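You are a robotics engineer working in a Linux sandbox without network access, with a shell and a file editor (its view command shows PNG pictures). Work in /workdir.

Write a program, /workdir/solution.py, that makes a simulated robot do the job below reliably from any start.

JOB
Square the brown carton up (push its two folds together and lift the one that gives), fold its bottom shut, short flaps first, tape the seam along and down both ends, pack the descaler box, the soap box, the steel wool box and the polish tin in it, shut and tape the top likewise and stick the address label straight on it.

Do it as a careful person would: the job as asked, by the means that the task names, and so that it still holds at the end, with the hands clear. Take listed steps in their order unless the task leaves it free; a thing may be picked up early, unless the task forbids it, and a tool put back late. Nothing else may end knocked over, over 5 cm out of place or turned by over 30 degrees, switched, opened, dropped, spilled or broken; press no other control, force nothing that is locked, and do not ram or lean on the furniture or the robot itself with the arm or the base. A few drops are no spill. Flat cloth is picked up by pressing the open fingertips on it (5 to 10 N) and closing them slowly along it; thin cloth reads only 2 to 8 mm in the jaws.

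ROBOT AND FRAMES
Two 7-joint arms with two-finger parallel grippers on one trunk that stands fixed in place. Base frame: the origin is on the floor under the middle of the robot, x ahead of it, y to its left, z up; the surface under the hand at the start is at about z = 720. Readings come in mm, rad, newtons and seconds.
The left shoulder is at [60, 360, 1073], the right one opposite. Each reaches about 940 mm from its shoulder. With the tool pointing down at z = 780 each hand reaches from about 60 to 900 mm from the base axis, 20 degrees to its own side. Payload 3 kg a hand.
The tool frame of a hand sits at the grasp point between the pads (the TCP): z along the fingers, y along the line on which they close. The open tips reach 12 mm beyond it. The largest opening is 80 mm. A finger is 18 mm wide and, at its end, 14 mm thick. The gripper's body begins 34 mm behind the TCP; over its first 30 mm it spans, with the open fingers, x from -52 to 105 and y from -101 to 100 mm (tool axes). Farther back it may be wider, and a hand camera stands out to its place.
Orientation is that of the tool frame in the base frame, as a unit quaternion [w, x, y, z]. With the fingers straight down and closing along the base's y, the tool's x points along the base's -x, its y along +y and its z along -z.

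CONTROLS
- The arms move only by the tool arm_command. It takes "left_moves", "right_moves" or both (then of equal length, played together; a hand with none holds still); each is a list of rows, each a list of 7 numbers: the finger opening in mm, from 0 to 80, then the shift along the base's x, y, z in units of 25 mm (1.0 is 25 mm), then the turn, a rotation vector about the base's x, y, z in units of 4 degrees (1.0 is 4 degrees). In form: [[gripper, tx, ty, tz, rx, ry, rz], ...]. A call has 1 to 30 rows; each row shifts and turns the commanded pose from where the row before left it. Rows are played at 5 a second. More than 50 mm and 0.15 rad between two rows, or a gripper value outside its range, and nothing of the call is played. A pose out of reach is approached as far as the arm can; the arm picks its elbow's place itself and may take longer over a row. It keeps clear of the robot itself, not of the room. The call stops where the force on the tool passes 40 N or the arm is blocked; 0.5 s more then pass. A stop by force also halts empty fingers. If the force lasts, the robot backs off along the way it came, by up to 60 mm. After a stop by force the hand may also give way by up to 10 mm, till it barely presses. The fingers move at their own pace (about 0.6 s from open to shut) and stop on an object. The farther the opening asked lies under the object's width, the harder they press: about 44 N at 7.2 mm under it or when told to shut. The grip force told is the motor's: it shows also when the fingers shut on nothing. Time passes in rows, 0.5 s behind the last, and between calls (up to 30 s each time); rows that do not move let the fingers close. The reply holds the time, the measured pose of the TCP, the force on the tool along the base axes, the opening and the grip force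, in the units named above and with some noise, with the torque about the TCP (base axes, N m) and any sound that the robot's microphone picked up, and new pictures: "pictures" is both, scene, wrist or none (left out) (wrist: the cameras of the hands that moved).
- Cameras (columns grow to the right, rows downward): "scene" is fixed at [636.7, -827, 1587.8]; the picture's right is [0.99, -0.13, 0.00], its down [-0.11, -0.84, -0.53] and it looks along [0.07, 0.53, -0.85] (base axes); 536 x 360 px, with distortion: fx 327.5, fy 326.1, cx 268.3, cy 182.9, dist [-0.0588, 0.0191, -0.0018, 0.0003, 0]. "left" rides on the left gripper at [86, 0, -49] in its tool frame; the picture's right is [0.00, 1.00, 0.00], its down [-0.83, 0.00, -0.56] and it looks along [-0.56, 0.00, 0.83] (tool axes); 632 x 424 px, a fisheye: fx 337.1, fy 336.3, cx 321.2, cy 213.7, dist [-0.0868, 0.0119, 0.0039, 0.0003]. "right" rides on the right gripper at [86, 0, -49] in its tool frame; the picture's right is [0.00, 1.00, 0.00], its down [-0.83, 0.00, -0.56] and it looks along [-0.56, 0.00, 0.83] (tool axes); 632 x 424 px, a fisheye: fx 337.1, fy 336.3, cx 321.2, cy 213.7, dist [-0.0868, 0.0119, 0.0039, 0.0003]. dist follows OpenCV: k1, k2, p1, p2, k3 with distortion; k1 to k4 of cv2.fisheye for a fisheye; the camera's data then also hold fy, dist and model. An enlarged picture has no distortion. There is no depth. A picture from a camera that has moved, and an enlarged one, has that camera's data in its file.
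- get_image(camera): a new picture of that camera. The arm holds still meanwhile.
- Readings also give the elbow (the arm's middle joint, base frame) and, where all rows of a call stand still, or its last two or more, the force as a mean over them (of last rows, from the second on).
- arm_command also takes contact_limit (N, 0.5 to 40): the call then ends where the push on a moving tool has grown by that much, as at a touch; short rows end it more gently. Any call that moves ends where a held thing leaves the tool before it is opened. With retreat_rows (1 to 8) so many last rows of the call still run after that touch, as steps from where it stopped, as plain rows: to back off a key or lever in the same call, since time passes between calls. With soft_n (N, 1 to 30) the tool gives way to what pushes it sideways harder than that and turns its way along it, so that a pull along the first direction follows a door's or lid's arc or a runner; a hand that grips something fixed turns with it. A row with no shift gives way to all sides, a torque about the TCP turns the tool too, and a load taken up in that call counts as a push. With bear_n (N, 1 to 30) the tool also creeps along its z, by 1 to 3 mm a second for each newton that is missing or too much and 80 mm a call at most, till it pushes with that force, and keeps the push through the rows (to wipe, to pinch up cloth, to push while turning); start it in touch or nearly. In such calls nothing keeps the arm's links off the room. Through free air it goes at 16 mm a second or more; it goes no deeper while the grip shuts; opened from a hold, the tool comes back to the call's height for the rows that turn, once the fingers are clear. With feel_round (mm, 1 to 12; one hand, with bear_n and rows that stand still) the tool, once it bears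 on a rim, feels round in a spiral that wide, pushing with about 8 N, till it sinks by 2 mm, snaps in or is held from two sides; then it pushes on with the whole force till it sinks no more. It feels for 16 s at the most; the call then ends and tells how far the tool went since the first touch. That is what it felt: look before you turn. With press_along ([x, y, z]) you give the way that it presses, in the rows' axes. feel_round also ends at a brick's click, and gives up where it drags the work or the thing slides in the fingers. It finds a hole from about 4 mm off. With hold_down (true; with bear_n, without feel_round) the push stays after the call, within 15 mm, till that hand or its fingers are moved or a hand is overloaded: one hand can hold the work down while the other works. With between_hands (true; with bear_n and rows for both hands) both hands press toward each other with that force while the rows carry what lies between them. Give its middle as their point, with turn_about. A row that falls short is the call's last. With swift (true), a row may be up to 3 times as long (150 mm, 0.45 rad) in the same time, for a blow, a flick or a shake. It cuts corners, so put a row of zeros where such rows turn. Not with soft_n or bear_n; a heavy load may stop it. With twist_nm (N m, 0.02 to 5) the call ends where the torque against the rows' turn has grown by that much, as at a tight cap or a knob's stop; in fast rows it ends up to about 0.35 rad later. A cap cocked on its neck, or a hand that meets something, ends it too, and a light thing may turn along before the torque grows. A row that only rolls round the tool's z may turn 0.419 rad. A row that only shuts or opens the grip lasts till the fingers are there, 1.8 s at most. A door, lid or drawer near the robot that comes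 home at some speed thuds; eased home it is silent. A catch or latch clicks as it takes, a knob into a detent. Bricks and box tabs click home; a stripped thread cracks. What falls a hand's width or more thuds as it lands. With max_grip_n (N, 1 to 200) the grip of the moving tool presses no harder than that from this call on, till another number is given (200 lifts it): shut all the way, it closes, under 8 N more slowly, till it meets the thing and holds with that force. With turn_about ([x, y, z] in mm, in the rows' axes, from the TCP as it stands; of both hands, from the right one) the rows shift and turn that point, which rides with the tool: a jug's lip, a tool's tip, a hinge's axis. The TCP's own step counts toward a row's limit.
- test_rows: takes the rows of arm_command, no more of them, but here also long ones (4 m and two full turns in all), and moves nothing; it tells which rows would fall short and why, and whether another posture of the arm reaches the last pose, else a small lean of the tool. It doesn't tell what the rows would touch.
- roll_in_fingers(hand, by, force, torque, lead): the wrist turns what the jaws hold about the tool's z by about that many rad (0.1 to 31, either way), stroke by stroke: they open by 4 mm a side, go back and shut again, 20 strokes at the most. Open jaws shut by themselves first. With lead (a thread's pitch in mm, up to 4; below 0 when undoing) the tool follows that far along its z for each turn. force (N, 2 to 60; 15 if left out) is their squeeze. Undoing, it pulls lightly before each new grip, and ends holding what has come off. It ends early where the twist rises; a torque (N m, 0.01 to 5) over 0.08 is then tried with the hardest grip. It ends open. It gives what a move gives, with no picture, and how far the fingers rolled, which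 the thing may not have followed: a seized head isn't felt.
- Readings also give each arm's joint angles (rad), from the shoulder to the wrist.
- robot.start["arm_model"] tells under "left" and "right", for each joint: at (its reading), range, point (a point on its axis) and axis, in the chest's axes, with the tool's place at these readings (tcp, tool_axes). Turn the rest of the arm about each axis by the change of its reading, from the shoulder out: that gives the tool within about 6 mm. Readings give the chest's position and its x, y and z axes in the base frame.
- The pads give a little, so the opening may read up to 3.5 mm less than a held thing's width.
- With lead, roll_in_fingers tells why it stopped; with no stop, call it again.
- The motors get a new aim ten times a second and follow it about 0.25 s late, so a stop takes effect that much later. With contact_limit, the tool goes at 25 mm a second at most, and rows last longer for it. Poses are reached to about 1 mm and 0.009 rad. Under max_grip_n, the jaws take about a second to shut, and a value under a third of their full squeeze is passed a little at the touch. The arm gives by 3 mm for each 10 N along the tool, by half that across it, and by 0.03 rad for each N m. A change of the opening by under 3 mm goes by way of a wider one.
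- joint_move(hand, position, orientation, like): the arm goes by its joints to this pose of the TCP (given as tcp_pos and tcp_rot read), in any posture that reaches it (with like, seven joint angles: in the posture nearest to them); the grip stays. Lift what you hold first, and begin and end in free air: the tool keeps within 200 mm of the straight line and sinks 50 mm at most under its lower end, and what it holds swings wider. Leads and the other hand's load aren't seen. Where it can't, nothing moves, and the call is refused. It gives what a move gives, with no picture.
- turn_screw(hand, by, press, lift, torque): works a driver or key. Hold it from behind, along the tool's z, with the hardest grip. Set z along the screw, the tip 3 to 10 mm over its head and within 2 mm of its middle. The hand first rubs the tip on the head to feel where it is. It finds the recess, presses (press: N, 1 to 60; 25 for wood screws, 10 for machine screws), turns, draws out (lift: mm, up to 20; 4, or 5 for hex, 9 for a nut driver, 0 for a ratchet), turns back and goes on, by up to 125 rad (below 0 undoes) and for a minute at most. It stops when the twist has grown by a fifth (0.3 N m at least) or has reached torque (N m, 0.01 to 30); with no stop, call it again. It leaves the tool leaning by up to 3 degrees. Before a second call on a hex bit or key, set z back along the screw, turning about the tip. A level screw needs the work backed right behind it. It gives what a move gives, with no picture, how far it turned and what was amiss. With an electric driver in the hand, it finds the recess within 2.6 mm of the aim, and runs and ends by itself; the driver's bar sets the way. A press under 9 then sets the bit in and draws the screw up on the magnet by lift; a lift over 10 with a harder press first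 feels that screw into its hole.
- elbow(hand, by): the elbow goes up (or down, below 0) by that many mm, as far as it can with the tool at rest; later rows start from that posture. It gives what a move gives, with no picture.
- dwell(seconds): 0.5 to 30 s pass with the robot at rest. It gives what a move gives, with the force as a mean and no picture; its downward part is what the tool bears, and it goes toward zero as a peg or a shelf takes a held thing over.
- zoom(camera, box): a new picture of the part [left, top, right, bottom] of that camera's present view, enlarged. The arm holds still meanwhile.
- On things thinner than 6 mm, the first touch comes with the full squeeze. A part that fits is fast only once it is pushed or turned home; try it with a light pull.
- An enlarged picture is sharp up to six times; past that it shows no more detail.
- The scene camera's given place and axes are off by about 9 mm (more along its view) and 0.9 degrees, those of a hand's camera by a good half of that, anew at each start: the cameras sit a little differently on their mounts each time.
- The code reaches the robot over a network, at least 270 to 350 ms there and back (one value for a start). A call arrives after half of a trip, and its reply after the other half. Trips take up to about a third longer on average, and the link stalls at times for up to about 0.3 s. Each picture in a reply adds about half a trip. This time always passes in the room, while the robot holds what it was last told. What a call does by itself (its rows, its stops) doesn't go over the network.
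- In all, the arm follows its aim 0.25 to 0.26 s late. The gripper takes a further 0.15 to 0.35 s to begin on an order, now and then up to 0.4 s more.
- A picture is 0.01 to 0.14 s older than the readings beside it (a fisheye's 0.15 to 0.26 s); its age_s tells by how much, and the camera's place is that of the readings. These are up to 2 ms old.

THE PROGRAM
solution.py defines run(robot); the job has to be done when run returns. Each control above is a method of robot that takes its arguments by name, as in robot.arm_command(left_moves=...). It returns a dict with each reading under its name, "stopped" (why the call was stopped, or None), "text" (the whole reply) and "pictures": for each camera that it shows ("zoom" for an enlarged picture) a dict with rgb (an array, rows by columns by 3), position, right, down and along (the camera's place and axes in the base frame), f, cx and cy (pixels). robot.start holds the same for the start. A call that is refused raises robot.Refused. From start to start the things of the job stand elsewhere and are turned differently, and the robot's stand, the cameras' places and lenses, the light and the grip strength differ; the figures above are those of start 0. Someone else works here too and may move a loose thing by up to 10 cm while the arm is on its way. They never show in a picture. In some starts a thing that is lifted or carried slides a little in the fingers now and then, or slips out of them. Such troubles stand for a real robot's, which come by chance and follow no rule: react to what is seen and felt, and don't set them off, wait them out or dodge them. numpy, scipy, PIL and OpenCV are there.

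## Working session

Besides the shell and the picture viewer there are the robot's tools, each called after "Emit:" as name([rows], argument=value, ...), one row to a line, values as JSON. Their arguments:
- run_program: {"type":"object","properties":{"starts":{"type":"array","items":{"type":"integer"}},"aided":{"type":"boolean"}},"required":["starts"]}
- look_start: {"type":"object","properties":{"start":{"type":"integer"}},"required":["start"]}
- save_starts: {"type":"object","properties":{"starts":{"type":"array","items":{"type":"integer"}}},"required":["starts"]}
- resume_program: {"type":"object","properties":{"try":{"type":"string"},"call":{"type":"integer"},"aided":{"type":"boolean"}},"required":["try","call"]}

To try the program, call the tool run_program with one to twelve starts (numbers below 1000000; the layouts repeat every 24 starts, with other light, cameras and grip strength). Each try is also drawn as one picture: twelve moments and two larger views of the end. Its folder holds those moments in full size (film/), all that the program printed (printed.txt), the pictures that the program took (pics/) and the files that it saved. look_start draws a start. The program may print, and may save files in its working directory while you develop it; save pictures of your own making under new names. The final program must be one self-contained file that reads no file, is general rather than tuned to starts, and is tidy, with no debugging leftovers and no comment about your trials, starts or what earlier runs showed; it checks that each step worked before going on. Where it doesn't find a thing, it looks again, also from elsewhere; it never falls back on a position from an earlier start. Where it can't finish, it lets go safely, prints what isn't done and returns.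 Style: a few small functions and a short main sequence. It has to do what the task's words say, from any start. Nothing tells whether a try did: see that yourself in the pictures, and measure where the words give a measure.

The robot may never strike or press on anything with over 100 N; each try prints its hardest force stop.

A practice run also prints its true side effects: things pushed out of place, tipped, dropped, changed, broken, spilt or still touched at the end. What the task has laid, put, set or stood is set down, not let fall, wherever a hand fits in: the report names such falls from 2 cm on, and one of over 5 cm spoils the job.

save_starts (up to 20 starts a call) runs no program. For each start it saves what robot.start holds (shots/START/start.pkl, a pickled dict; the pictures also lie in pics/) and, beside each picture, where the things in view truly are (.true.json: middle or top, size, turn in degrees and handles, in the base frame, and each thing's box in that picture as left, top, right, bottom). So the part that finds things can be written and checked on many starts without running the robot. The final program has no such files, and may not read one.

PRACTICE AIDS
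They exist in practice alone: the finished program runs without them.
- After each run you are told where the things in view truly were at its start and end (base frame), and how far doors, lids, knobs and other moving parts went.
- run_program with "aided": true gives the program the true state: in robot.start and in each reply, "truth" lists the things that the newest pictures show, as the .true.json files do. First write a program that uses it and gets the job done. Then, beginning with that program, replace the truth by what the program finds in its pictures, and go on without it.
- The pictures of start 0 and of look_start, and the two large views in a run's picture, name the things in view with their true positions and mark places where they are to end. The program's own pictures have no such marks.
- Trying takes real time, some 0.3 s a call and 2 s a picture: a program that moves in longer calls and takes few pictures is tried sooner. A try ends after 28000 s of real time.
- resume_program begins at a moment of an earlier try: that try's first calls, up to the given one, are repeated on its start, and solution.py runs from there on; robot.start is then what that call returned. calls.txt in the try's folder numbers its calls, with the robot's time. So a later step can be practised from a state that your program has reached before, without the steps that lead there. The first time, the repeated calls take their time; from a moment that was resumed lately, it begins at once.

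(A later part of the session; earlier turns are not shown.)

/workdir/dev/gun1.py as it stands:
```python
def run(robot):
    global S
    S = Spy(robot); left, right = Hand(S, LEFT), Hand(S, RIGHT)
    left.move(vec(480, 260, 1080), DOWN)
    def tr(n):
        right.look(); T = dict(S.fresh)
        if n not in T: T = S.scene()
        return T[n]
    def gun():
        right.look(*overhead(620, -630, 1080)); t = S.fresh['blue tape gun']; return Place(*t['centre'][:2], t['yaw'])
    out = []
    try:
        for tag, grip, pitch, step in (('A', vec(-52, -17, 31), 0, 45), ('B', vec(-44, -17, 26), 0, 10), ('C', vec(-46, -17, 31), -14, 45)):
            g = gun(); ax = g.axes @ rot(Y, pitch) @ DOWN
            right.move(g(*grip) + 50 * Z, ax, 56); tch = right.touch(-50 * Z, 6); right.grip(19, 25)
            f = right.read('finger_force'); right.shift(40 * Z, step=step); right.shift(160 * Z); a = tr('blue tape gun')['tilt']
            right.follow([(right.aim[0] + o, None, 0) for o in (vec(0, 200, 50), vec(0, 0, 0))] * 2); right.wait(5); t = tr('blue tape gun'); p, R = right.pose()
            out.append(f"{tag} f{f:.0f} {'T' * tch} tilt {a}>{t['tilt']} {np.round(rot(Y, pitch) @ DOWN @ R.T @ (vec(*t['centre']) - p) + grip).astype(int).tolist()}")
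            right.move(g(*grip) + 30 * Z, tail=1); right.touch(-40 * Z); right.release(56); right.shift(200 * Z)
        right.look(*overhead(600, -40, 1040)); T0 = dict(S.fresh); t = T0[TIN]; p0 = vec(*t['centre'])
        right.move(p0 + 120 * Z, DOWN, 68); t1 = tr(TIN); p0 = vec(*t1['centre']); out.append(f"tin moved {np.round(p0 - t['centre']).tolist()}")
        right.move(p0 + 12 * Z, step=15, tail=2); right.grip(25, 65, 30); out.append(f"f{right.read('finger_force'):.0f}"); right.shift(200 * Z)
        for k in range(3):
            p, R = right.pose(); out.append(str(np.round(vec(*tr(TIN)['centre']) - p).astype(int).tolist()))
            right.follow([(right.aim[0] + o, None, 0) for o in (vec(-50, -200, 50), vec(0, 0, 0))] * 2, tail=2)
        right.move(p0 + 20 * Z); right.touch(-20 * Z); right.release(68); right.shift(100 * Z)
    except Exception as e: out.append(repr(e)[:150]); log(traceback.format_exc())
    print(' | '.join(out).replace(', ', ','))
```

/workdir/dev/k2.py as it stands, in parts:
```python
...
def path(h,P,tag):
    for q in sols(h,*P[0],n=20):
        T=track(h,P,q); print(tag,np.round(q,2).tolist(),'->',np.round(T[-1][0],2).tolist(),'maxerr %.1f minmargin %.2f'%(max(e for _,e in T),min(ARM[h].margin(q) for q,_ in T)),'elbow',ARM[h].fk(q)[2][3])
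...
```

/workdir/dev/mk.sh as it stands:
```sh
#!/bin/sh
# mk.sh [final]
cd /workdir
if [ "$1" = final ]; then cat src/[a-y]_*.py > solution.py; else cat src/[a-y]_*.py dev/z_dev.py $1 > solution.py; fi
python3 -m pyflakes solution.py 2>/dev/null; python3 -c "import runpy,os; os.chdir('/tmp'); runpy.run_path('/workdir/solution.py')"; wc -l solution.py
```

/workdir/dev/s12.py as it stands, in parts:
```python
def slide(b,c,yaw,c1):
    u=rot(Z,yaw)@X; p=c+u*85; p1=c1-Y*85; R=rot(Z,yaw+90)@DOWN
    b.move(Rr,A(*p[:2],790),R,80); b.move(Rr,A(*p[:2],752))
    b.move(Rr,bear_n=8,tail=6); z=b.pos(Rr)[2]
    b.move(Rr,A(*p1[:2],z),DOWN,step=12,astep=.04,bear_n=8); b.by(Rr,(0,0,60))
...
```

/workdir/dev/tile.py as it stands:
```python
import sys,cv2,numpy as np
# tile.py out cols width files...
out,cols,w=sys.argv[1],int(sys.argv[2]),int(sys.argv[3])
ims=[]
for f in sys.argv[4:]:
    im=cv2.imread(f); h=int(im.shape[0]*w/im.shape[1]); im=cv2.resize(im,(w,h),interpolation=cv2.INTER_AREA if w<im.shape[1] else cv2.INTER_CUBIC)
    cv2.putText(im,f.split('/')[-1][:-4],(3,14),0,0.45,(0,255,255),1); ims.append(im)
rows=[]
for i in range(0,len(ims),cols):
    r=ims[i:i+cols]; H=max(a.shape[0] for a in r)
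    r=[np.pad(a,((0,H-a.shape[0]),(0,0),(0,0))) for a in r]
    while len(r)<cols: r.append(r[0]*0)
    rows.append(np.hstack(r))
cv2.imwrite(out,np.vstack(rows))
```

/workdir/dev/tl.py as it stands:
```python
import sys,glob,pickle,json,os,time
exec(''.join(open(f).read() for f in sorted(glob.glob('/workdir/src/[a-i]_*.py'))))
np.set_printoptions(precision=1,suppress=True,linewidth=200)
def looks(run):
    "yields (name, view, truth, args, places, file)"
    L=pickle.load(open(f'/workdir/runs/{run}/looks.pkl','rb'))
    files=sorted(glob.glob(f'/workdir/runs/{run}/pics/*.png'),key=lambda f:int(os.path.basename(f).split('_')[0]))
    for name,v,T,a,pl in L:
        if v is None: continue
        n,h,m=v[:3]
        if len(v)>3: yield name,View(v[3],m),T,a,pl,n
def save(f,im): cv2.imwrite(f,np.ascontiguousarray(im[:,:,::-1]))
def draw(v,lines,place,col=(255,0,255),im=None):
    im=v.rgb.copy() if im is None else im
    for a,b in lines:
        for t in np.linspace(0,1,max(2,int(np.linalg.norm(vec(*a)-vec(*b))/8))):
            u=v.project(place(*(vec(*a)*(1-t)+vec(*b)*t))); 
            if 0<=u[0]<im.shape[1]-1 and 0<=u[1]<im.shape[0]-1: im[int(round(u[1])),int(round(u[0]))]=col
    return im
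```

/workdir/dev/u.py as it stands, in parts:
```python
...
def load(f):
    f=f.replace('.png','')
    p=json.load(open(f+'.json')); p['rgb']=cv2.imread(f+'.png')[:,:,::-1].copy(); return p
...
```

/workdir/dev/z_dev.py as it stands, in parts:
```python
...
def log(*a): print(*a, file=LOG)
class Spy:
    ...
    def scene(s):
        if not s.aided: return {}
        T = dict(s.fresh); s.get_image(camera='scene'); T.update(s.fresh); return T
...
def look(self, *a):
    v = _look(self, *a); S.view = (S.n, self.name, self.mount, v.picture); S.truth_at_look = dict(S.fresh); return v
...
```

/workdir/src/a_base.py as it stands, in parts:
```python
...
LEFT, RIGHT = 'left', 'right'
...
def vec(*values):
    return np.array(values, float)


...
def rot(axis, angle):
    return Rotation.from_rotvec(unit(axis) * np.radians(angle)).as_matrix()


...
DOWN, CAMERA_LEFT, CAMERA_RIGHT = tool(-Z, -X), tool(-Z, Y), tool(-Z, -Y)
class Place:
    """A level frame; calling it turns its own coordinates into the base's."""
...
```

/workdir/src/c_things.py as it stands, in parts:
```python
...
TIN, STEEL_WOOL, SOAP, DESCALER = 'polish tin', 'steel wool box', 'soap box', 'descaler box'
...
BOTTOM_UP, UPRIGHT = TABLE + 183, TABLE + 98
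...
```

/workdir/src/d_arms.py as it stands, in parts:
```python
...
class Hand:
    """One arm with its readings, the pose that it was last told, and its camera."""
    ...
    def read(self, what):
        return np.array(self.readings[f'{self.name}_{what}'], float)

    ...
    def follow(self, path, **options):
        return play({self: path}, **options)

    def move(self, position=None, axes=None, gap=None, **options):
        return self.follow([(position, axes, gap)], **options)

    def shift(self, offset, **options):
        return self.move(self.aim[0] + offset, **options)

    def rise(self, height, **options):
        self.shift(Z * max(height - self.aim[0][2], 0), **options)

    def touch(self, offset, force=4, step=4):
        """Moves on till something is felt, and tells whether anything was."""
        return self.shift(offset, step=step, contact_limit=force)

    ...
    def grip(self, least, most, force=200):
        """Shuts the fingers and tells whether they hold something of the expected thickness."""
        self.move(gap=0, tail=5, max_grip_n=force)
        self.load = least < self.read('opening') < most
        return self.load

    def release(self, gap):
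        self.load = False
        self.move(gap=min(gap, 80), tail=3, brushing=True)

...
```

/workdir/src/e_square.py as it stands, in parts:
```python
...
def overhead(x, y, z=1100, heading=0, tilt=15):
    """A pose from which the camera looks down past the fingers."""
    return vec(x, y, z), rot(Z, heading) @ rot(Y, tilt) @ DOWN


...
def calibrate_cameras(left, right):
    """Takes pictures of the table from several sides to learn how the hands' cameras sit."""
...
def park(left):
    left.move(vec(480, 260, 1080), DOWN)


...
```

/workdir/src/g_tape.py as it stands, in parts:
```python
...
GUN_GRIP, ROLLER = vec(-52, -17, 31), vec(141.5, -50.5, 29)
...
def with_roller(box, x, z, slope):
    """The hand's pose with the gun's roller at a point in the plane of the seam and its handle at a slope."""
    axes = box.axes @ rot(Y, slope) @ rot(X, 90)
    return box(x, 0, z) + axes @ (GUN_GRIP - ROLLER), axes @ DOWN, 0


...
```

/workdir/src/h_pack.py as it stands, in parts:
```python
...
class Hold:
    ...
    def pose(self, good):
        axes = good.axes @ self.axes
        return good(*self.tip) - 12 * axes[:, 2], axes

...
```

View /tmp/a.png

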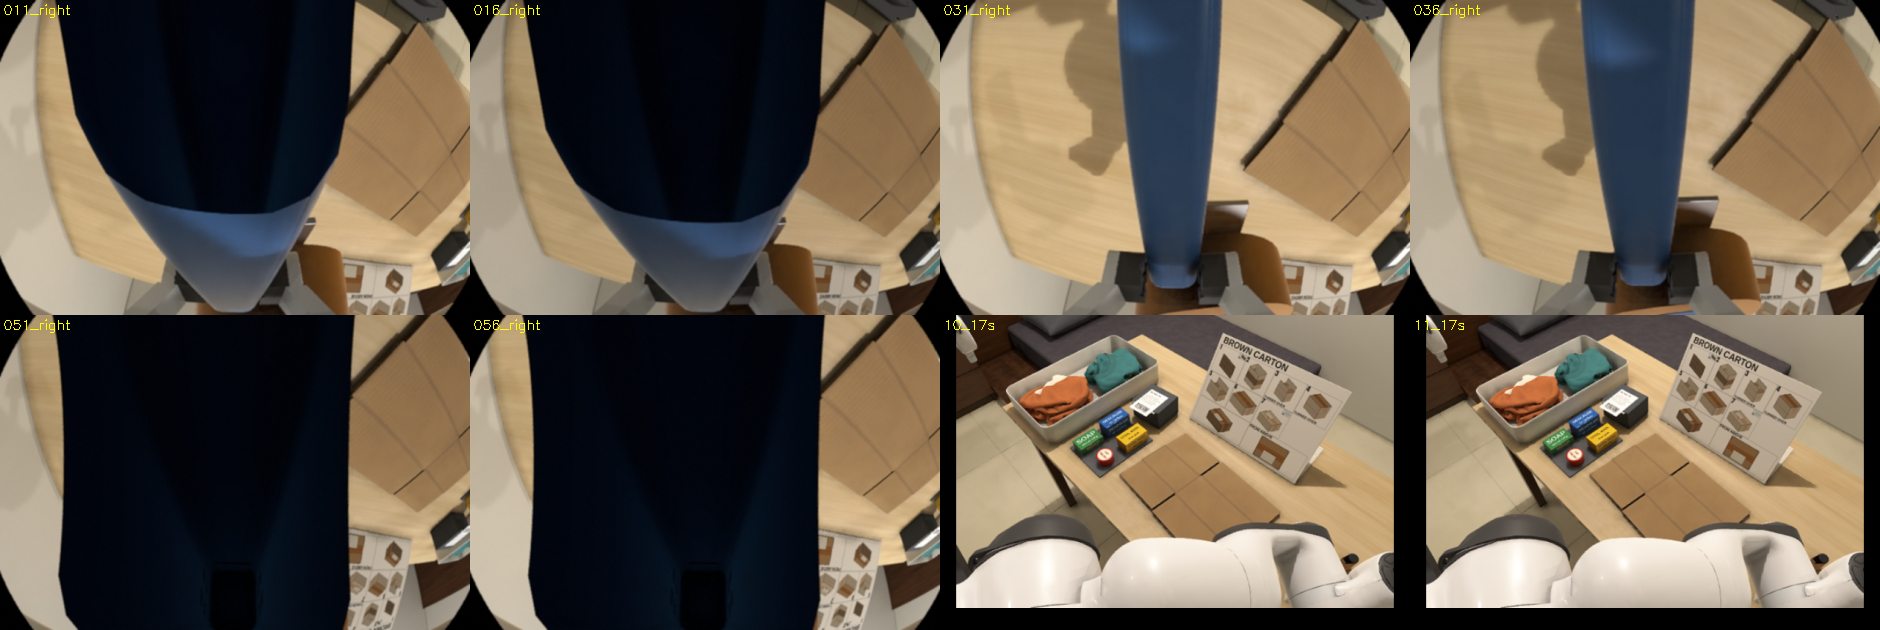

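```bash
cd /workdir
cat > dev/gun2.py <<'EOF'
def run(robot):
    global S
    S = Spy(robot); left, right = Hand(S, LEFT), Hand(S, RIGHT)
    left.move(vec(480, 260, 1080), DOWN)
    def tr(n):
        right.look(); T = dict(S.fresh)
        if n not in T: T = S.scene()
        return T[n]
    G = 'blue tape gun'
    def cycle(n, grip, gap, force, k):
        right.load = False
        right.look(*(overhead(620, -630, 1080) if n == G else overhead(600, -40, 1040))); t = S.fresh[n]
        if t['tilt'] > 8: log('## ', n, 'lies tilted', t['centre'], t['tilt'], t['yaw']); return
        g = Place(*t['centre'][:2], t['yaw'] if n == G else 0); ax = g.axes @ DOWN
        right.move(g(*grip) + 50 * Z, ax, gap); right.move(g(*grip), step=15, tail=1); right.grip(19, 65, force)
        o = [f"f{right.read('finger_force'):.0f}"]
        try:
            for off, step in [(vec(0, 0, 15), 5), (vec(0, 0, 45), 15)] + [(vec(0, 60, 0), 20), (vec(0, -60, 0), 20)] * 2:
                right.shift(off, step=step); t = tr(n); p, R = right.pose()
                o.append(f"{np.round(DOWN @ R.T @ (vec(*t['centre']) - p) + grip).astype(int)[[0, 2]].tolist()}t{t['tilt']}g{right.read('opening'):.0f}f{right.read('finger_force'):.0f}")
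            right.touch(-75 * Z)
        except Stopped as e: o.append('LOST')
        log('## ', n[:9], ' '.join(o).replace(', ', ',')); right.release(gap); right.rise(950)
    try:
        for k in range(4):
            cycle(G, vec(-43, -17, 25), 56, 200, k); cycle(TIN, vec(0, 0, 33), 68, 30, k)
    except Exception as e: log(traceback.format_exc())
EOF
sh dev/mk.sh dev/gun2.py
```

```text
1443 solution.py
```

Emit:
run_program(starts=[3,103,106,21], aided=true)

```text
start 3: the program ran to its end; ended at 169 s after 105 calls; force stops 1, the hardest at 40 N; side effects: parcel polish is still touched; picture: runs/060_start3/film.png
truly, at the start (base frame, mm): brown carton middle [711.0, -297.0, 722.0], turned -75.0 degrees; descaler box middle [702.0, 74.0, 751.0], turned 78.0 degrees; brown carton inside top [668.0, -309.0, 808.0], turned -75.0 degrees; soap box middle [678.0, -33.0, 742.0], turned 78.0 degrees; steel wool box middle [792.0, 54.0, 747.0], turned 78.0 degrees; polish tin middle [768.0, -53.0, 741.0], turned -12.0 degrees; address label middle [907.0, 71.0, 795.0], turned -84.0 degrees; orange t-shirt middle [678.0, 315.0, 751.0]; grey board middle [734.0, 11.0, 723.0], turned -12.0 degrees; brown carton left bottom flap middle [615.0, -288.0, 729.0], turned to 0.0 degrees (shut 90.0, open 0.0); brown carton front bottom flap middle [620.0, -322.0, 722.0], turned to 0.0 degrees (shut 90.0, open 0.0); wash basket middle [800.0, 305.0, 762.0], turned -90.0 degrees; brown carton back bottom flap middle [666.0, -486.0, 732.0], turned to 0.0 degrees (shut 90.0, open 0.0); brown carton left wall middle [701.0, -264.0, 729.0], turned to 2.0 degrees (shut 90.0, open 0.0); label feeder middle [933.0, 74.0, 757.0], turned -84.0 degrees
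truly, at the end (base frame, mm): brown carton middle [711.0, -297.0, 722.0], turned -75.0 degrees; descaler box middle [702.0, 74.0, 751.0], turned 78.0 degrees; brown carton inside top [668.0, -309.0, 808.0], turned -75.0 degrees; soap box middle [678.0, -33.0, 742.0], turned 78.0 degrees; steel wool box middle [792.0, 54.0, 747.0], turned 78.0 degrees; polish tin middle [752.0, -28.0, 741.0], turned -13.0 degrees; address label middle [907.0, 71.0, 795.0], turned -84.0 degrees; grey board middle [734.0, 11.0, 723.0], turned -12.0 degrees; brown carton left top flap middle [788.0, -240.0, 729.0], turned to 0.0 degrees (shut 90.0, open 0.0); label feeder middle [933.0, 74.0, 757.0], turned -84.0 degrees; brown carton left wall middle [701.0, -264.0, 729.0], turned to 2.0 degrees (shut 90.0, open 0.0); brown carton front top flap middle [801.0, -272.0, 722.0], turned to 0.0 degrees (shut 90.0, open 0.0); brown carton left bottom flap middle [615.0, -288.0, 729.0], turned to 0.0 degrees (shut 90.0, open 0.0); brown carton front bottom flap middle [620.0, -322.0, 722.0], turned to 0.0 degrees (shut 90.0, open 0.0); carton leaflet middle [1084.0, -226.0, 853.0], turned -85.0 degrees; wash basket middle [800.0, 305.0, 762.0], turned -90.0 degrees
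truly, parts that move: brown carton left bottom flap turns from 90 (shut) to 0 (open) degrees: 0 at the start, 0 to 0 on the way, 0 at the end; brown carton front bottom flap turns from 90 (shut) to 0 (open) degrees: 0 at the start, 0 to 0 on the way, 0 at the end; brown carton back bottom flap turns from 90 (shut) to 0 (open) degrees: 0 at the start, 0 to 0 on the way, 0 at the end; brown carton left wall turns from 90 (shut) to 0 (open) degrees: 2 at the start, 2 to 2 on the way, 2 at the end; brown carton back wall turns from 90 (shut) to 0 (open) degrees: 178 at the start, 178 to 178 on the way, 178 at the end; brown carton back top flap turns from 90 (shut) to 0 (open) degrees: 0 at the start, 0 to 0 on the way, 0 at the end; brown carton right bottom flap turns from 90 (shut) to 0 (open) degrees: -0 at the start, -0 to -0 on the way, -0 at the end; brown carton right wall turns from 90 (shut) to 0 (open) degrees: 2 at the start, 2 to 2 on the way, 2 at the end

start 103: the program ran to its end; ended at 244 s after 153 calls; force stops 0; side effects: none; picture: runs/060_start103/film.png
truly, at the start (base frame, mm): brown carton middle [705.0, -239.0, 722.0], turned -106.0 degrees; descaler box middle [736.0, 135.0, 751.0], turned -3.0 degrees; brown carton inside top [662.0, -227.0, 808.0], turned -106.0 degrees; soap box middle [627.0, 141.0, 742.0], turned -3.0 degrees; steel wool box middle [731.0, 43.0, 747.0], turned -3.0 degrees; polish tin middle [621.0, 50.0, 741.0], turned -93.0 degrees; address label middle [863.0, 94.0, 795.0], turned -87.0 degrees; brown carton back bottom flap middle [569.0, -377.0, 732.0], turned to 0.0 degrees (shut 90.0, open 0.0); brown carton back wall middle [659.0, -403.0, 732.0], turned to 178.0 degrees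 (shut 90.0, open 0.0); brown carton front bottom flap middle [614.0, -214.0, 722.0], turned to 0.0 degrees (shut 90.0, open 0.0); brown carton left bottom flap middle [628.0, -181.0, 729.0], turned to 0.0 degrees (shut 90.0, open 0.0); grey board middle [679.0, 93.0, 723.0], turned -93.0 degrees; brown carton back top flap middle [749.0, -428.0, 732.0], turned to 0.0 degrees (shut 90.0, open 0.0); brown carton left wall middle [714.0, -205.0, 729.0], turned to 2.0 degrees (shut 90.0, open 0.0); brown carton front top flap middle [795.0, -264.0, 722.0], turned to 0.0 degrees (shut 90.0, open 0.0); brown carton left top flap middle [801.0, -229.0, 729.0], turned to 0.0 degrees (shut 90.0, open 0.0)
truly, at the end (base frame, mm): brown carton middle [705.0, -239.0, 722.0], turned -106.0 degrees; descaler box middle [736.0, 135.0, 751.0], turned -3.0 degrees; brown carton inside top [662.0, -227.0, 808.0], turned -106.0 degrees; soap box middle [627.0, 141.0, 742.0], turned -3.0 degrees; steel wool box middle [731.0, 43.0, 747.0], turned -3.0 degrees; polish tin middle [625.0, 54.0, 741.0], turned -97.0 degrees; address label middle [863.0, 94.0, 795.0], turned -87.0 degrees; grey board middle [679.0, 93.0, 723.0], turned -93.0 degrees; brown carton left bottom flap middle [628.0, -181.0, 729.0], turned to 0.0 degrees (shut 90.0, open 0.0); label feeder middle [888.0, 95.0, 757.0], turned -87.0 degrees; brown carton front bottom flap middle [614.0, -214.0, 722.0], turned to 0.0 degrees (shut 90.0, open 0.0); brown carton left wall middle [714.0, -205.0, 729.0], turned to 2.0 degrees (shut 90.0, open 0.0); orange t-shirt middle [678.0, 365.0, 751.0]; brown carton left top flap middle [801.0, -229.0, 729.0], turned to 0.0 degrees (shut 90.0, open 0.0); wash basket middle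 [800.0, 355.0, 762.0], turned -90.0 degrees; brown carton front top flap middle [795.0, -264.0, 722.0], turned to 0.0 degrees (shut 90.0, open 0.0)
truly, parts that move: brown carton back bottom flap turns from 90 (shut) to 0 (open) degrees: 0 at the start, 0 to 0 on the way, 0 at the end; brown carton back wall turns from 90 (shut) to 0 (open) degrees: 178 at the start, 178 to 178 on the way, 178 at the end; brown carton front bottom flap turns from 90 (shut) to 0 (open) degrees: 0 at the start, 0 to 0 on the way, 0 at the end; brown carton left bottom flap turns from 90 (shut) to 0 (open) degrees: 0 at the start, 0 to 0 on the way, 0 at the end; brown carton back top flap turns from 90 (shut) to 0 (open) degrees: 0 at the start, 0 to 0 on the way, 0 at the end; brown carton left wall turns from 90 (shut) to 0 (open) degrees: 2 at the start, 2 to 2 on the way, 2 at the end; brown carton front top flap turns from 90 (shut) to 0 (open) degrees: 0 at the start, 0 to 0 on the way, 0 at the end; brown carton left top flap turns from 90 (shut) to 0 (open) degrees: 0 at the start, 0 to 0 on the way, 0 at the end

start 106: the program ran to its end; ended at 246 s after 153 calls; force stops 0; side effects: polish tin was let fall 5 cm into its place; picture: runs/060_start106/film.png
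truly, at the start (base frame, mm): brown carton middle [761.0, -216.0, 722.0], turned -95.0 degrees; descaler box middle [753.0, 75.0, 751.0], turned 0.0 degrees; brown carton inside top [717.0, -213.0, 808.0], turned -95.0 degrees; soap box middle [643.0, 76.0, 742.0], turned 0.0 degrees; steel wool box middle [753.0, -17.0, 747.0], turned 0.0 degrees; polish tin middle [643.0, -16.0, 741.0], turned -90.0 degrees; address label middle [873.0, 31.0, 795.0], turned -83.0 degrees; orange t-shirt middle [678.0, 315.0, 751.0]; grey board middle [698.0, 30.0, 723.0], turned -90.0 degrees; brown carton back bottom flap middle [653.0, -378.0, 732.0], turned to 0.0 degrees (shut 90.0, open 0.0); wash basket middle [800.0, 305.0, 762.0], turned -90.0 degrees; brown carton front bottom flap middle [668.0, -209.0, 722.0], turned to 0.0 degrees (shut 90.0, open 0.0); brown carton right bottom flap middle [654.0, -413.0, 725.0], turned to -0.0 degrees (shut 90.0, open 0.0); brown carton left bottom flap middle [675.0, -174.0, 729.0], turned to 0.0 degrees (shut 90.0, open 0.0); label feeder middle [899.0, 34.0, 757.0], turned -83.0 degrees; brown carton back wall middle [747.0, -386.0, 732.0], turned to 178.0 degrees (shut 90.0, open 0.0)
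truly, at the end (base frame, mm): brown carton middle [761.0, -216.0, 722.0], turned -95.0 degrees; descaler box middle [753.0, 75.0, 751.0], turned 0.0 degrees; brown carton inside top [717.0, -213.0, 808.0], turned -95.0 degrees; soap box middle [643.0, 76.0, 742.0], turned 0.0 degrees; steel wool box middle [753.0, -17.0, 747.0], turned 0.0 degrees; polish tin middle [644.0, -11.0, 741.0], turned -93.0 degrees; address label middle [873.0, 31.0, 795.0], turned -83.0 degrees; grey board middle [698.0, 30.0, 723.0], turned -90.0 degrees; brown carton left bottom flap middle [675.0, -174.0, 729.0], turned to 0.0 degrees (shut 90.0, open 0.0); brown carton front bottom flap middle [668.0, -209.0, 722.0], turned to 0.0 degrees (shut 90.0, open 0.0); brown carton left wall middle [764.0, -182.0, 729.0], turned to 2.0 degrees (shut 90.0, open 0.0); label feeder middle [899.0, 34.0, 757.0], turned -83.0 degrees; brown carton left top flap middle [854.0, -189.0, 729.0], turned to 0.0 degrees (shut 90.0, open 0.0); brown carton front top flap middle [855.0, -224.0, 722.0], turned to 0.0 degrees (shut 90.0, open 0.0); orange t-shirt middle [678.0, 315.0, 751.0]; wash basket middle [800.0, 305.0, 762.0], turned -90.0 degrees
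truly, parts that move: brown carton back bottom flap turns from 90 (shut) to 0 (open) degrees: 0 at the start, 0 to 0 on the way, 0 at the end; brown carton front bottom flap turns from 90 (shut) to 0 (open) degrees: 0 at the start, 0 to 0 on the way, 0 at the end; brown carton right bottom flap turns from 90 (shut) to 0 (open) degrees: -0 at the start, -0 to -0 on the way, -0 at the end; brown carton left bottom flap turns from 90 (shut) to 0 (open) degrees: 0 at the start, 0 to 0 on the way, 0 at the end; brown carton back wall turns from 90 (shut) to 0 (open) degrees: 178 at the start, 178 to 178 on the way, 178 at the end; brown carton back top flap turns from 90 (shut) to 0 (open) degrees: 0 at the start, 0 to 0 on the way, 0 at the end; brown carton right wall turns from 90 (shut) to 0 (open) degrees: 2 at the start, 2 to 2 on the way, 2 at the end; brown carton right top flap turns from 90 (shut) to 0 (open) degrees: -0 at the start, -0 to -0 on the way, -0 at the end

start 21: the program ran to its end; ended at 250 s after 161 calls; force stops 0; side effects: none; picture: runs/060_start21/film.png
truly, at the start (base frame, mm): brown carton middle [710.0, -250.0, 722.0], turned -90.0 degrees; descaler box middle [735.0, 70.0, 751.0], turned 0.0 degrees; brown carton inside top [665.0, -250.0, 808.0], turned -90.0 degrees; soap box middle [625.0, 70.0, 742.0], turned 0.0 degrees; steel wool box middle [735.0, -22.0, 747.0], turned 0.0 degrees; polish tin middle [625.0, -22.0, 741.0], turned -90.0 degrees; address label middle [884.0, 25.0, 795.0], turned -90.0 degrees; brown carton back bottom flap middle [616.0, -420.0, 732.0], turned to 0.0 degrees (shut 90.0, open 0.0); brown carton back wall middle [710.0, -420.0, 732.0], turned to 178.0 degrees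 (shut 90.0, open 0.0); grey board middle [680.0, 25.0, 723.0], turned -90.0 degrees; brown carton front bottom flap middle [616.0, -250.0, 722.0], turned to 0.0 degrees (shut 90.0, open 0.0); brown carton left bottom flap middle [620.0, -215.0, 729.0], turned to 0.0 degrees (shut 90.0, open 0.0); brown carton left wall middle [710.0, -215.0, 729.0], turned to 2.0 degrees (shut 90.0, open 0.0); brown carton back top flap middle [804.0, -420.0, 732.0], turned to 0.0 degrees (shut 90.0, open 0.0); orange t-shirt middle [678.0, 315.0, 751.0]; brown carton front top flap middle [804.0, -250.0, 722.0], turned to 0.0 degrees (shut 90.0, open 0.0)
truly, at the end (base frame, mm): brown carton middle [710.0, -250.0, 722.0], turned -90.0 degrees; descaler box middle [735.0, 70.0, 751.0], turned 0.0 degrees; brown carton inside top [665.0, -250.0, 808.0], turned -90.0 degrees; soap box middle [625.0, 70.0, 742.0], turned 0.0 degrees; steel wool box middle [735.0, -22.0, 747.0], turned 0.0 degrees; polish tin middle [627.0, -27.0, 741.0], turned -90.0 degrees; address label middle [884.0, 25.0, 795.0], turned -90.0 degrees; grey board middle [680.0, 25.0, 723.0], turned -90.0 degrees; brown carton left bottom flap middle [620.0, -215.0, 729.0], turned to 0.0 degrees (shut 90.0, open 0.0); brown carton left wall middle [710.0, -215.0, 729.0], turned to 2.0 degrees (shut 90.0, open 0.0); brown carton front bottom flap middle [616.0, -250.0, 722.0], turned to 0.0 degrees (shut 90.0, open 0.0); brown carton left top flap middle [800.0, -215.0, 729.0], turned to 0.0 degrees (shut 90.0, open 0.0); label feeder middle [910.0, 25.0, 757.0], turned -90.0 degrees; brown carton front top flap middle [804.0, -250.0, 722.0], turned to 0.0 degrees (shut 90.0, open 0.0); orange t-shirt middle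 [678.0, 315.0, 751.0]; wash basket middle [800.0, 305.0, 762.0], turned -90.0 degrees
truly, parts that move: brown carton back bottom flap turns from 90 (shut) to 0 (open) degrees: 0 at the start, 0 to 0 on the way, 0 at the end; brown carton back wall turns from 90 (shut) to 0 (open) degrees: 178 at the start, 178 to 178 on the way, 178 at the end; brown carton front bottom flap turns from 90 (shut) to 0 (open) degrees: 0 at the start, 0 to 0 on the way, 0 at the end; brown carton left bottom flap turns from 90 (shut) to 0 (open) degrees: 0 at the start, 0 to 0 on the way, 0 at the end; brown carton left wall turns from 90 (shut) to 0 (open) degrees: 2 at the start, 2 to 2 on the way, 2 at the end; brown carton back top flap turns from 90 (shut) to 0 (open) degrees: 0 at the start, 0 to 0 on the way, 0 at the end; brown carton front top flap turns from 90 (shut) to 0 (open) degrees: 0 at the start, 0 to 0 on the way, 0 at the end; brown carton left top flap turns from 90 (shut) to 0 (open) degrees: 0 at the start, 0 to 0 on the way, 0 at the end
```

```bash
cd /workdir; for s in 3 103 106 21; do echo $s; grep "^##\|Error\|heard" runs/060_start$s/log.txt | cut -c1-200; done
```

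```text
3
##  blue tape f25 [0,30]t0g22f25 [0,29]t0g22f25 [0,29]t0g22f25 [-1,29]t0g22f25 [0,28]t0g22f25 [-1,30]t0g22f25
##  polish ti f25 [-1,21]t0g53f25 [-1,20]t0g53f25 [-1,19]t0g53f25 [-1,19]t0g53f25 [-2,19]t0g53f25 [-1,19]t0g53f25
##  blue tape f24 [0,29]t0g22f26 [1,30]t0g22f26 [0,29]t0g22f25 [0,28]t0g22f25 [0,30]t0g22f25 [0,29]t0g22f25
##  polish ti f25 [-1,22]t0g53f25 [-1,22]t0g53f25 [-1,22]t0g53f25 [-1,22]t0g53f25 [-1,22]t0g53f25 [-1,23]t0g53f25
##  blue tape f25 [1,29]t0g22f25 [1,28]t0g22f25 [0,29]t0g22f25 [1,29]t0g22f25 [1,28]t0g22f26 [0,29]t0g22f25
103
##  blue tape f23 [-3,26]t0g22f23 [-8,-36]t0g0f18 LOST
##  polish ti f23 [5,21]t0g53f23 [4,21]t0g53f23 [5,21]t0g53f23 [4,21]t0g53f22 [4,21]t0g53f23 [4,22]t0g53f24
##  blue tape f23 [-2,27]t0g22f23 [-2,26]t0g22f23 [-2,26]t0g22f22 [-2,27]t0g22f23 [-2,27]t0g22f23 [-3,27]t0g22f23
##  polish ti f23 [2,25]t0g53f23 [2,25]t0g53f22 [2,25]t0g53f23 [2,26]t0g53f23 [2,26]t0g53f23 [2,26]t0g53f23
##  blue tape f23 [3,29]t0g22f24 [3,28]t0g22f23 [3,28]t0g22f22 [3,29]t0g22f24 [2,29]t0g22f24 [3,28]t0g22f23
##  polish ti f23 [1,22]t0g53f23 [1,23]t0g53f23 [0,23]t0g53f23 [0,22]t0g53f23 [0,23]t0g53f22 [0,22]t0g53f23
##  blue tape f23 [2,27]t0g22f23 [1,28]t0g22f22 [2,27]t0g22f23 [2,27]t0g22f23 [2,27]t0g22f22 [1,27]t0g22f23
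##  polish ti f23 [1,22]t0g53f23 [1,23]t0g53f23 [1,22]t0g53f23 [1,22]t0g53f22 [1,23]t0g53f22 [1,22]t0g53f23
106
##  blue tape f40 [-1,28]t0g22f40 [-1,29]t0g22f40 [0,29]t0g22f40 [-2,28]t0g22f41 [-1,29]t0g22f40 [-1,29]t0g22f40
##  polish ti f27 [0,21]t0g53f27 [0,22]t0g53f27 [0,22]t0g53f27 [-1,22]t0g53f27 [-1,21]t0g53f27 [-1,21]t0g53f26
##  blue tape f40 [0,28]t0g22f40 [1,28]t0g22f40 [1,27]t0g22f40 [1,28]t0g22f40 [1,28]t0g22f40 [0,28]t0g22f40
##  polish ti f26 [1,22]t0g53f27 [1,22]t0g53f26 [1,22]t0g53f26 [1,22]t0g53f27 [1,22]t0g53f27 [2,21]t0g53f27
##  blue tape f40 [0,30]t0g22f40 [-1,29]t0g22f40 [-1,29]t0g22f40 [-1,28]t0g22f39 [0,29]t0g22f40 [-1,29]t0g22f40
##  polish ti f27 [1,21]t0g53f26 [2,22]t0g53f26 [1,21]t0g53f26 [1,21]t0g53f26 [1,22]t0g53f27 [1,21]t0g53f27
##  blue tape f40 [1,29]t0g22f40 [1,28]t0g22f40 [1,27]t0g22f40 [0,27]t0g22f40 [1,27]t0g22f40 [0,28]t0g22f40
##  polish ti f28 [-1,21]t0g53f28 [-1,-39]t0g46f0 LOST
21
##  blue tape f45 [-1,28]t0g22f45 [-1,28]t0g22f45 [-2,28]t0g22f45 [-1,27]t0g22f45 [-2,27]t0g22f45 [-1,28]t0g22f45
##  polish ti f26 [-1,21]t0g53f27 [-1,21]t0g53f27 [-1,21]t0g53f26 [-1,21]t0g53f27 [-2,22]t0g53f27 [-1,21]t0g53f27
##  blue tape f45 [-1,29]t0g22f45 [-2,29]t0g22f45 [-2,28]t2g22f45 [-2,28]t2g22f45 [-1,27]t2g22f45 [-2,28]t2g22f46
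##  polish ti f27 [1,17]t0g53f26 [1,18]t0g53f27 [1,18]t0g53f27 [1,17]t0g53f27 [0,19]t1g53f26 [1,17]t0g53f27
##  blue tape f45 [1,34]t0g22f44 [1,33]t0g22f45 [1,33]t0g22f45 [1,33]t0g22f45 [0,33]t0g22f45 [0,34]t0g22f45
##  polish ti f26 [4,21]t0g53f27 [4,21]t0g53f26 [4,22]t0g53f26 [3,21]t0g53f26 [4,22]t0g53f27 [4,21]t0g53f26
##  blue tape f45 [1,30]t0g22f44 [1,29]t0g22f45 [1,30]t0g22f45 [1,29]t0g22f45 [1,29]t0g22f45 [0,30]t0g22f44
##  polish ti f26 [-1,20]t0g53f26 [0,21]t0g53f26 [-1,20]t0g53f26 [0,20]t0g53f26 [0,20]t0g53f27 [0,20]t0g53f26
```

```bash
cd /workdir
python3 dev/tile.py /tmp/a.png 2 800 runs/059_start3/film/11*.png $(ls runs/059_start3/pics/*right.png | tail -1)
```

```text
(no output)
```

View /tmp/a.png

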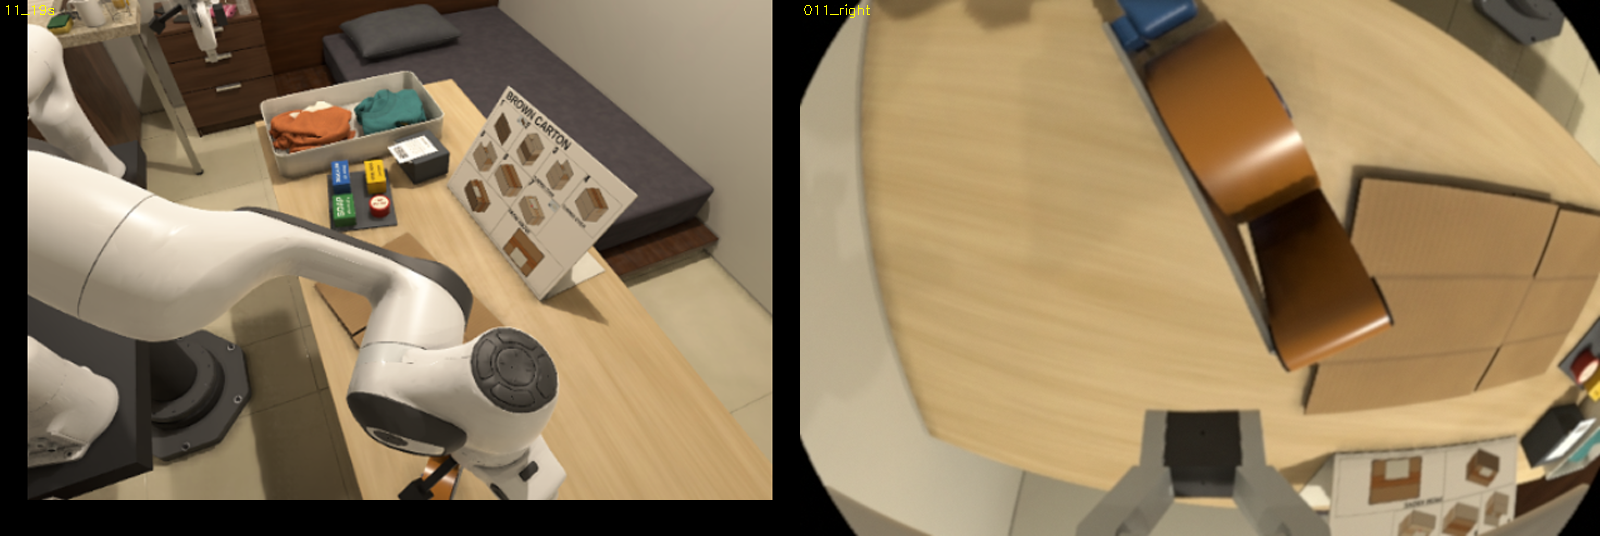

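```bash
cd /workdir && cat > dev/gun3.py <<'EOF'
def run(robot):
    global S, GUN_GRIP
    S = Spy(robot); left, right = Hand(S, LEFT), Hand(S, RIGHT)
    calibrate_cameras(left, right); park(left)
    G = 'blue tape gun'; GUN_GRIP = vec(-43, -17, 25); out = []
    box = Place(635, -315, 0, BOTTOM_UP)
    def snap(tag):
        v = right.look(); p, R = right.pose(); t = S.fresh.get(G)
        out.append((tag, v.picture, right.mount, p, R, t and DOWN @ R.T @ (vec(*t['centre']) - p) + GUN_GRIP, right.read('moment'))); pickle.dump(out, open('held.pkl', 'wb'))
    for tag, off, pitch in (('nom', (0, 0, 0), 0), ('x8', (-8, 0, 0), 0), ('x25', (-25, 0, 0), 0), ('z8', (0, 0, 8), 0), ('p4', (0, 0, 0), -4), ('nom2', (0, 0, 0), 0)):
        try:
            right.load = False; right.look(*overhead(620, -630, 1080)); t = S.fresh[G]; g = Place(*t['centre'][:2], t['yaw'])
            ax = g.axes @ rot(Y, pitch) @ DOWN; at = g(*(GUN_GRIP + off))
            right.move(at + 50 * Z, ax, 56); right.move(at, step=15, tail=1); right.grip(19, 25); snap(tag + ' table')
            right.shift(15 * Z, step=5); right.shift(185 * Z, step=20)
            position, axes, _ = with_roller(box, 170, 50, 50)
            right.move(position + vec(-60, -180, 0), axes, step=25); snap(tag + ' way')
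            right.follow([with_roller(box, *a) for a in ((170, 50, 50), (165, 0, 65), (150, -55, 85))], tail=2, step=25); snap(tag + ' wall')
            right.move(position + vec(-60, -180, 0), axes, step=25); right.move(at + 150 * Z, ax, step=25); right.shift(-110 * Z, step=25, tail=1); right.touch(-50 * Z)
        except Stopped as e: log('LOST', tag)
        right.release(56); right.rise(950)
EOF
sh dev/mk.sh dev/gun3.py
```

```text
1437 solution.py
```

Emit:
run_program(starts=[103,12], aided=true)

```text
start 103: the program ran to its end; ended at 240 s after 107 calls; force stops 0; side effects: none; picture: runs/061_start103/film.png
truly, at the start (base frame, mm): brown carton middle [705.0, -239.0, 722.0], turned -106.0 degrees; descaler box middle [736.0, 135.0, 751.0], turned -3.0 degrees; brown carton inside top [662.0, -227.0, 808.0], turned -106.0 degrees; soap box middle [627.0, 141.0, 742.0], turned -3.0 degrees; steel wool box middle [731.0, 43.0, 747.0], turned -3.0 degrees; polish tin middle [621.0, 50.0, 741.0], turned -93.0 degrees; address label middle [863.0, 94.0, 795.0], turned -87.0 degrees; brown carton back bottom flap middle [569.0, -377.0, 732.0], turned to 0.0 degrees (shut 90.0, open 0.0); brown carton back wall middle [659.0, -403.0, 732.0], turned to 178.0 degrees (shut 90.0, open 0.0); brown carton front bottom flap middle [614.0, -214.0, 722.0], turned to 0.0 degrees (shut 90.0, open 0.0); brown carton left bottom flap middle [628.0, -181.0, 729.0], turned to 0.0 degrees (shut 90.0, open 0.0); grey board middle [679.0, 93.0, 723.0], turned -93.0 degrees; brown carton back top flap middle [749.0, -428.0, 732.0], turned to 0.0 degrees (shut 90.0, open 0.0); brown carton left wall middle [714.0, -205.0, 729.0], turned to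 2.0 degrees (shut 90.0, open 0.0); brown carton front top flap middle [795.0, -264.0, 722.0], turned to 0.0 degrees (shut 90.0, open 0.0); brown carton left top flap middle [801.0, -229.0, 729.0], turned to 0.0 degrees (shut 90.0, open 0.0)
truly, at the end (base frame, mm): brown carton middle [705.0, -239.0, 722.0], turned -106.0 degrees; descaler box middle [736.0, 135.0, 751.0], turned -3.0 degrees; brown carton inside top [662.0, -227.0, 808.0], turned -106.0 degrees; soap box middle [627.0, 141.0, 742.0], turned -3.0 degrees; steel wool box middle [731.0, 43.0, 747.0], turned -3.0 degrees; polish tin middle [621.0, 50.0, 741.0], turned -93.0 degrees; address label middle [863.0, 94.0, 795.0], turned -87.0 degrees; blue tape gun middle [707.0, -643.0, 749.0], turned 3.0 degrees; brown carton right top flap middle [736.0, -461.0, 725.0], turned to -0.0 degrees (shut 90.0, open 0.0); brown carton right wall middle [649.0, -437.0, 725.0], turned to 2.0 degrees (shut 90.0, open 0.0); brown carton back top flap middle [749.0, -428.0, 732.0], turned to 0.0 degrees (shut 90.0, open 0.0); brown carton back wall middle [659.0, -403.0, 732.0], turned to 178.0 degrees (shut 90.0, open 0.0); brown carton right bottom flap middle [563.0, -412.0, 725.0], turned to -0.0 degrees (shut 90.0, open 0.0); brown carton back bottom flap middle [569.0, -377.0, 732.0], turned to 0.0 degrees (shut 90.0, open 0.0); orange t-shirt middle [678.0, 365.0, 751.0]; grey board middle [679.0, 93.0, 723.0], turned -93.0 degrees
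truly, parts that move: brown carton back bottom flap turns from 90 (shut) to 0 (open) degrees: 0 at the start, 0 to 0 on the way, 0 at the end; brown carton back wall turns from 90 (shut) to 0 (open) degrees: 178 at the start, 178 to 178 on the way, 178 at the end; brown carton front bottom flap turns from 90 (shut) to 0 (open) degrees: 0 at the start, 0 to 0 on the way, 0 at the end; brown carton left bottom flap turns from 90 (shut) to 0 (open) degrees: 0 at the start, 0 to 0 on the way, 0 at the end; brown carton back top flap turns from 90 (shut) to 0 (open) degrees: 0 at the start, 0 to 0 on the way, 0 at the end; brown carton left wall turns from 90 (shut) to 0 (open) degrees: 2 at the start, 2 to 2 on the way, 2 at the end; brown carton front top flap turns from 90 (shut) to 0 (open) degrees: 0 at the start, 0 to 0 on the way, 0 at the end; brown carton left top flap turns from 90 (shut) to 0 (open) degrees: 0 at the start, 0 to 0 on the way, 0 at the end

start 12: the program ran to its end; ended at 237 s after 107 calls; force stops 0; side effects: none; picture: runs/061_start12/film.png
truly, at the start (base frame, mm): brown carton middle [709.0, -298.0, 722.0], turned -89.0 degrees; descaler box middle [634.0, -58.0, 751.0], turned -170.0 degrees; brown carton inside top [665.0, -299.0, 808.0], turned -89.0 degrees; soap box middle [743.0, -40.0, 742.0], turned -170.0 degrees; steel wool box middle [619.0, 32.0, 747.0], turned -170.0 degrees; polish tin middle [727.0, 51.0, 741.0], turned 100.0 degrees; address label middle [872.0, 68.0, 795.0], turned -108.0 degrees; brown carton back bottom flap middle [618.0, -470.0, 732.0], turned to 0.0 degrees (shut 90.0, open 0.0); grey board middle [681.0, -5.0, 723.0], turned 100.0 degrees; brown carton right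 bottom flap middle [623.0, -505.0, 725.0], turned to -0.0 degrees (shut 90.0, open 0.0); brown carton front bottom flap middle [615.0, -300.0, 722.0], turned to 0.0 degrees (shut 90.0, open 0.0); brown carton left bottom flap middle [619.0, -265.0, 729.0], turned to 0.0 degrees (shut 90.0, open 0.0); brown carton back wall middle [712.0, -468.0, 732.0], turned to 178.0 degrees (shut 90.0, open 0.0); orange t-shirt middle [678.0, 315.0, 751.0]; brown carton right wall middle [712.0, -504.0, 725.0], turned to 2.0 degrees (shut 90.0, open 0.0); brown carton left wall middle [709.0, -263.0, 729.0], turned to 2.0 degrees (shut 90.0, open 0.0)
truly, at the end (base frame, mm): brown carton middle [709.0, -298.0, 722.0], turned -89.0 degrees; descaler box middle [634.0, -58.0, 751.0], turned -170.0 degrees; brown carton inside top [665.0, -299.0, 808.0], turned -89.0 degrees; soap box middle [743.0, -40.0, 742.0], turned -170.0 degrees; steel wool box middle [619.0, 32.0, 747.0], turned -170.0 degrees; polish tin middle [727.0, 51.0, 741.0], turned 100.0 degrees; address label middle [872.0, 68.0, 795.0], turned -108.0 degrees; blue tape gun middle [708.0, -714.0, 749.0], turned -8.0 degrees; brown carton right wall middle [712.0, -504.0, 725.0], turned to 2.0 degrees (shut 90.0, open 0.0); brown carton right bottom flap middle [623.0, -505.0, 725.0], turned to -0.0 degrees (shut 90.0, open 0.0); brown carton back wall middle [712.0, -468.0, 732.0], turned to 178.0 degrees (shut 90.0, open 0.0); brown carton back bottom flap middle [618.0, -470.0, 732.0], turned to 0.0 degrees (shut 90.0, open 0.0); brown carton right top flap middle [802.0, -502.0, 725.0], turned to -0.0 degrees (shut 90.0, open 0.0); brown carton back top flap middle [806.0, -467.0, 732.0], turned to 0.0 degrees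 (shut 90.0, open 0.0); orange t-shirt middle [678.0, 315.0, 751.0]
truly, parts that move: brown carton back bottom flap turns from 90 (shut) to 0 (open) degrees: 0 at the start, 0 to 0 on the way, 0 at the end; brown carton right bottom flap turns from 90 (shut) to 0 (open) degrees: -0 at the start, -0 to -0 on the way, -0 at the end; brown carton front bottom flap turns from 90 (shut) to 0 (open) degrees: 0 at the start, 0 to 0 on the way, 0 at the end; brown carton left bottom flap turns from 90 (shut) to 0 (open) degrees: 0 at the start, 0 to 0 on the way, 0 at the end; brown carton back wall turns from 90 (shut) to 0 (open) degrees: 178 at the start, 178 to 178 on the way, 178 at the end; brown carton right wall turns from 90 (shut) to 0 (open) degrees: 2 at the start, 2 to 2 on the way, 2 at the end; brown carton left wall turns from 90 (shut) to 0 (open) degrees: 2 at the start, 2 to 2 on the way, 2 at the end; brown carton left top flap turns from 90 (shut) to 0 (open) degrees: 0 at the start, 0 to 0 on the way, 0 at the end
```

```bash
cd /workdir && grep -h "LOST\|STOP" runs/061_start*/log.txt | cut -c1-200; cat > /tmp/v.py <<'EOF'
import sys; sys.path.insert(0,'/workdir/dev')
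from tl import *
rows=[]
for s in (103,12):
    H=pickle.load(open(f'/workdir/runs/061_start{s}/held.pkl','rb'))
    for h in H: print(s,h[0],h[5],np.round(h[6],2).tolist()) if 'table' not in h[0] else 0
    D={h[0]:h[1]['rgb'] for h in H}
    for ks in (['nom table','nom way','nom wall'],['x8 way','x25 way','z8 way']) if s==103 else (['nom table','nom way','p4 way'],):
        rows.append(np.hstack([D.get(k,np.zeros((424,632,3),np.uint8)) for k in ks]))
save('/tmp/a.png',np.vstack(rows))
EOF
python3 /tmp/v.py
```

```text
15 42s   r[685,-667,898] F[-2,1,1] M[-0.0,-0.0,0.0] g0.2 STOP row 9 (right hand): the held thing left the tool; the commanded pose is now the measured  
LOST nom
105 233s   r[679,-711,869] F[-1,1,1] M[-0.0,-0.0,-0.0] g0.1 STOP row 8 (right hand): the held thing left the tool; the commanded pose is now the measured  
LOST nom2
103 x8 way [ 3.3  0.8 27.1] [0.01, 0.26, 0.02]
103 x8 wall [ 2.9  0.3 27.6] [0.03, 0.1, -0.04]
103 x25 way [17.7 -0.3 -9.8] [-0.19, 0.26, -0.02]
103 x25 wall [17.7  0.  -9.5] [-0.2, 0.11, 0.01]
103 z8 way [-0.5 -0.4 18.7] [-0.08, 0.23, 0.0]
103 z8 wall [-0.8 -0.1 19.3] [-0.01, 0.13, -0.02]
103 p4 way [ 1.4  0.1 24.1] [-0.05, 0.24, -0.04]
103 p4 wall [ 2.   0.3 23.9] [-0.02, 0.14, 0.01]
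103 nom2 way [-0.6  0.6 24.3] [0.0, 0.25, 0.0]
103 nom2 wall [-0.8  0.4 24.3] [-0.02, 0.1, 0.01]
12 nom way [-0.1  0.5 29.9] [0.04, 0.25, -0.04]
12 nom wall [-0.1  0.1 28.7] [-0.05, 0.12, 0.05]
12 x8 way [ 9.1  0.2 28.5] [0.03, 0.27, 0.0]
12 x8 wall [10.   0.3 29.6] [0.02, 0.11, 0.05]
12 x25 way [25.8  0.1 28.8] [0.0, 0.28, 0.0]
12 x25 wall [24.6 -0.3 27.6] [0.01, 0.12, 0.0]
12 z8 way [ 0.3 -0.1 21.3] [-0.03, 0.27, 0.04]
12 z8 wall [ 0.   0.6 20.7] [-0.03, 0.13, 0.02]
12 p4 way [ 0.8 -0.2 26.7] [0.03, 0.25, 0.0]
12 p4 wall [ 1.1  0.3 26.4] [-0.03, 0.08, -0.01]
```

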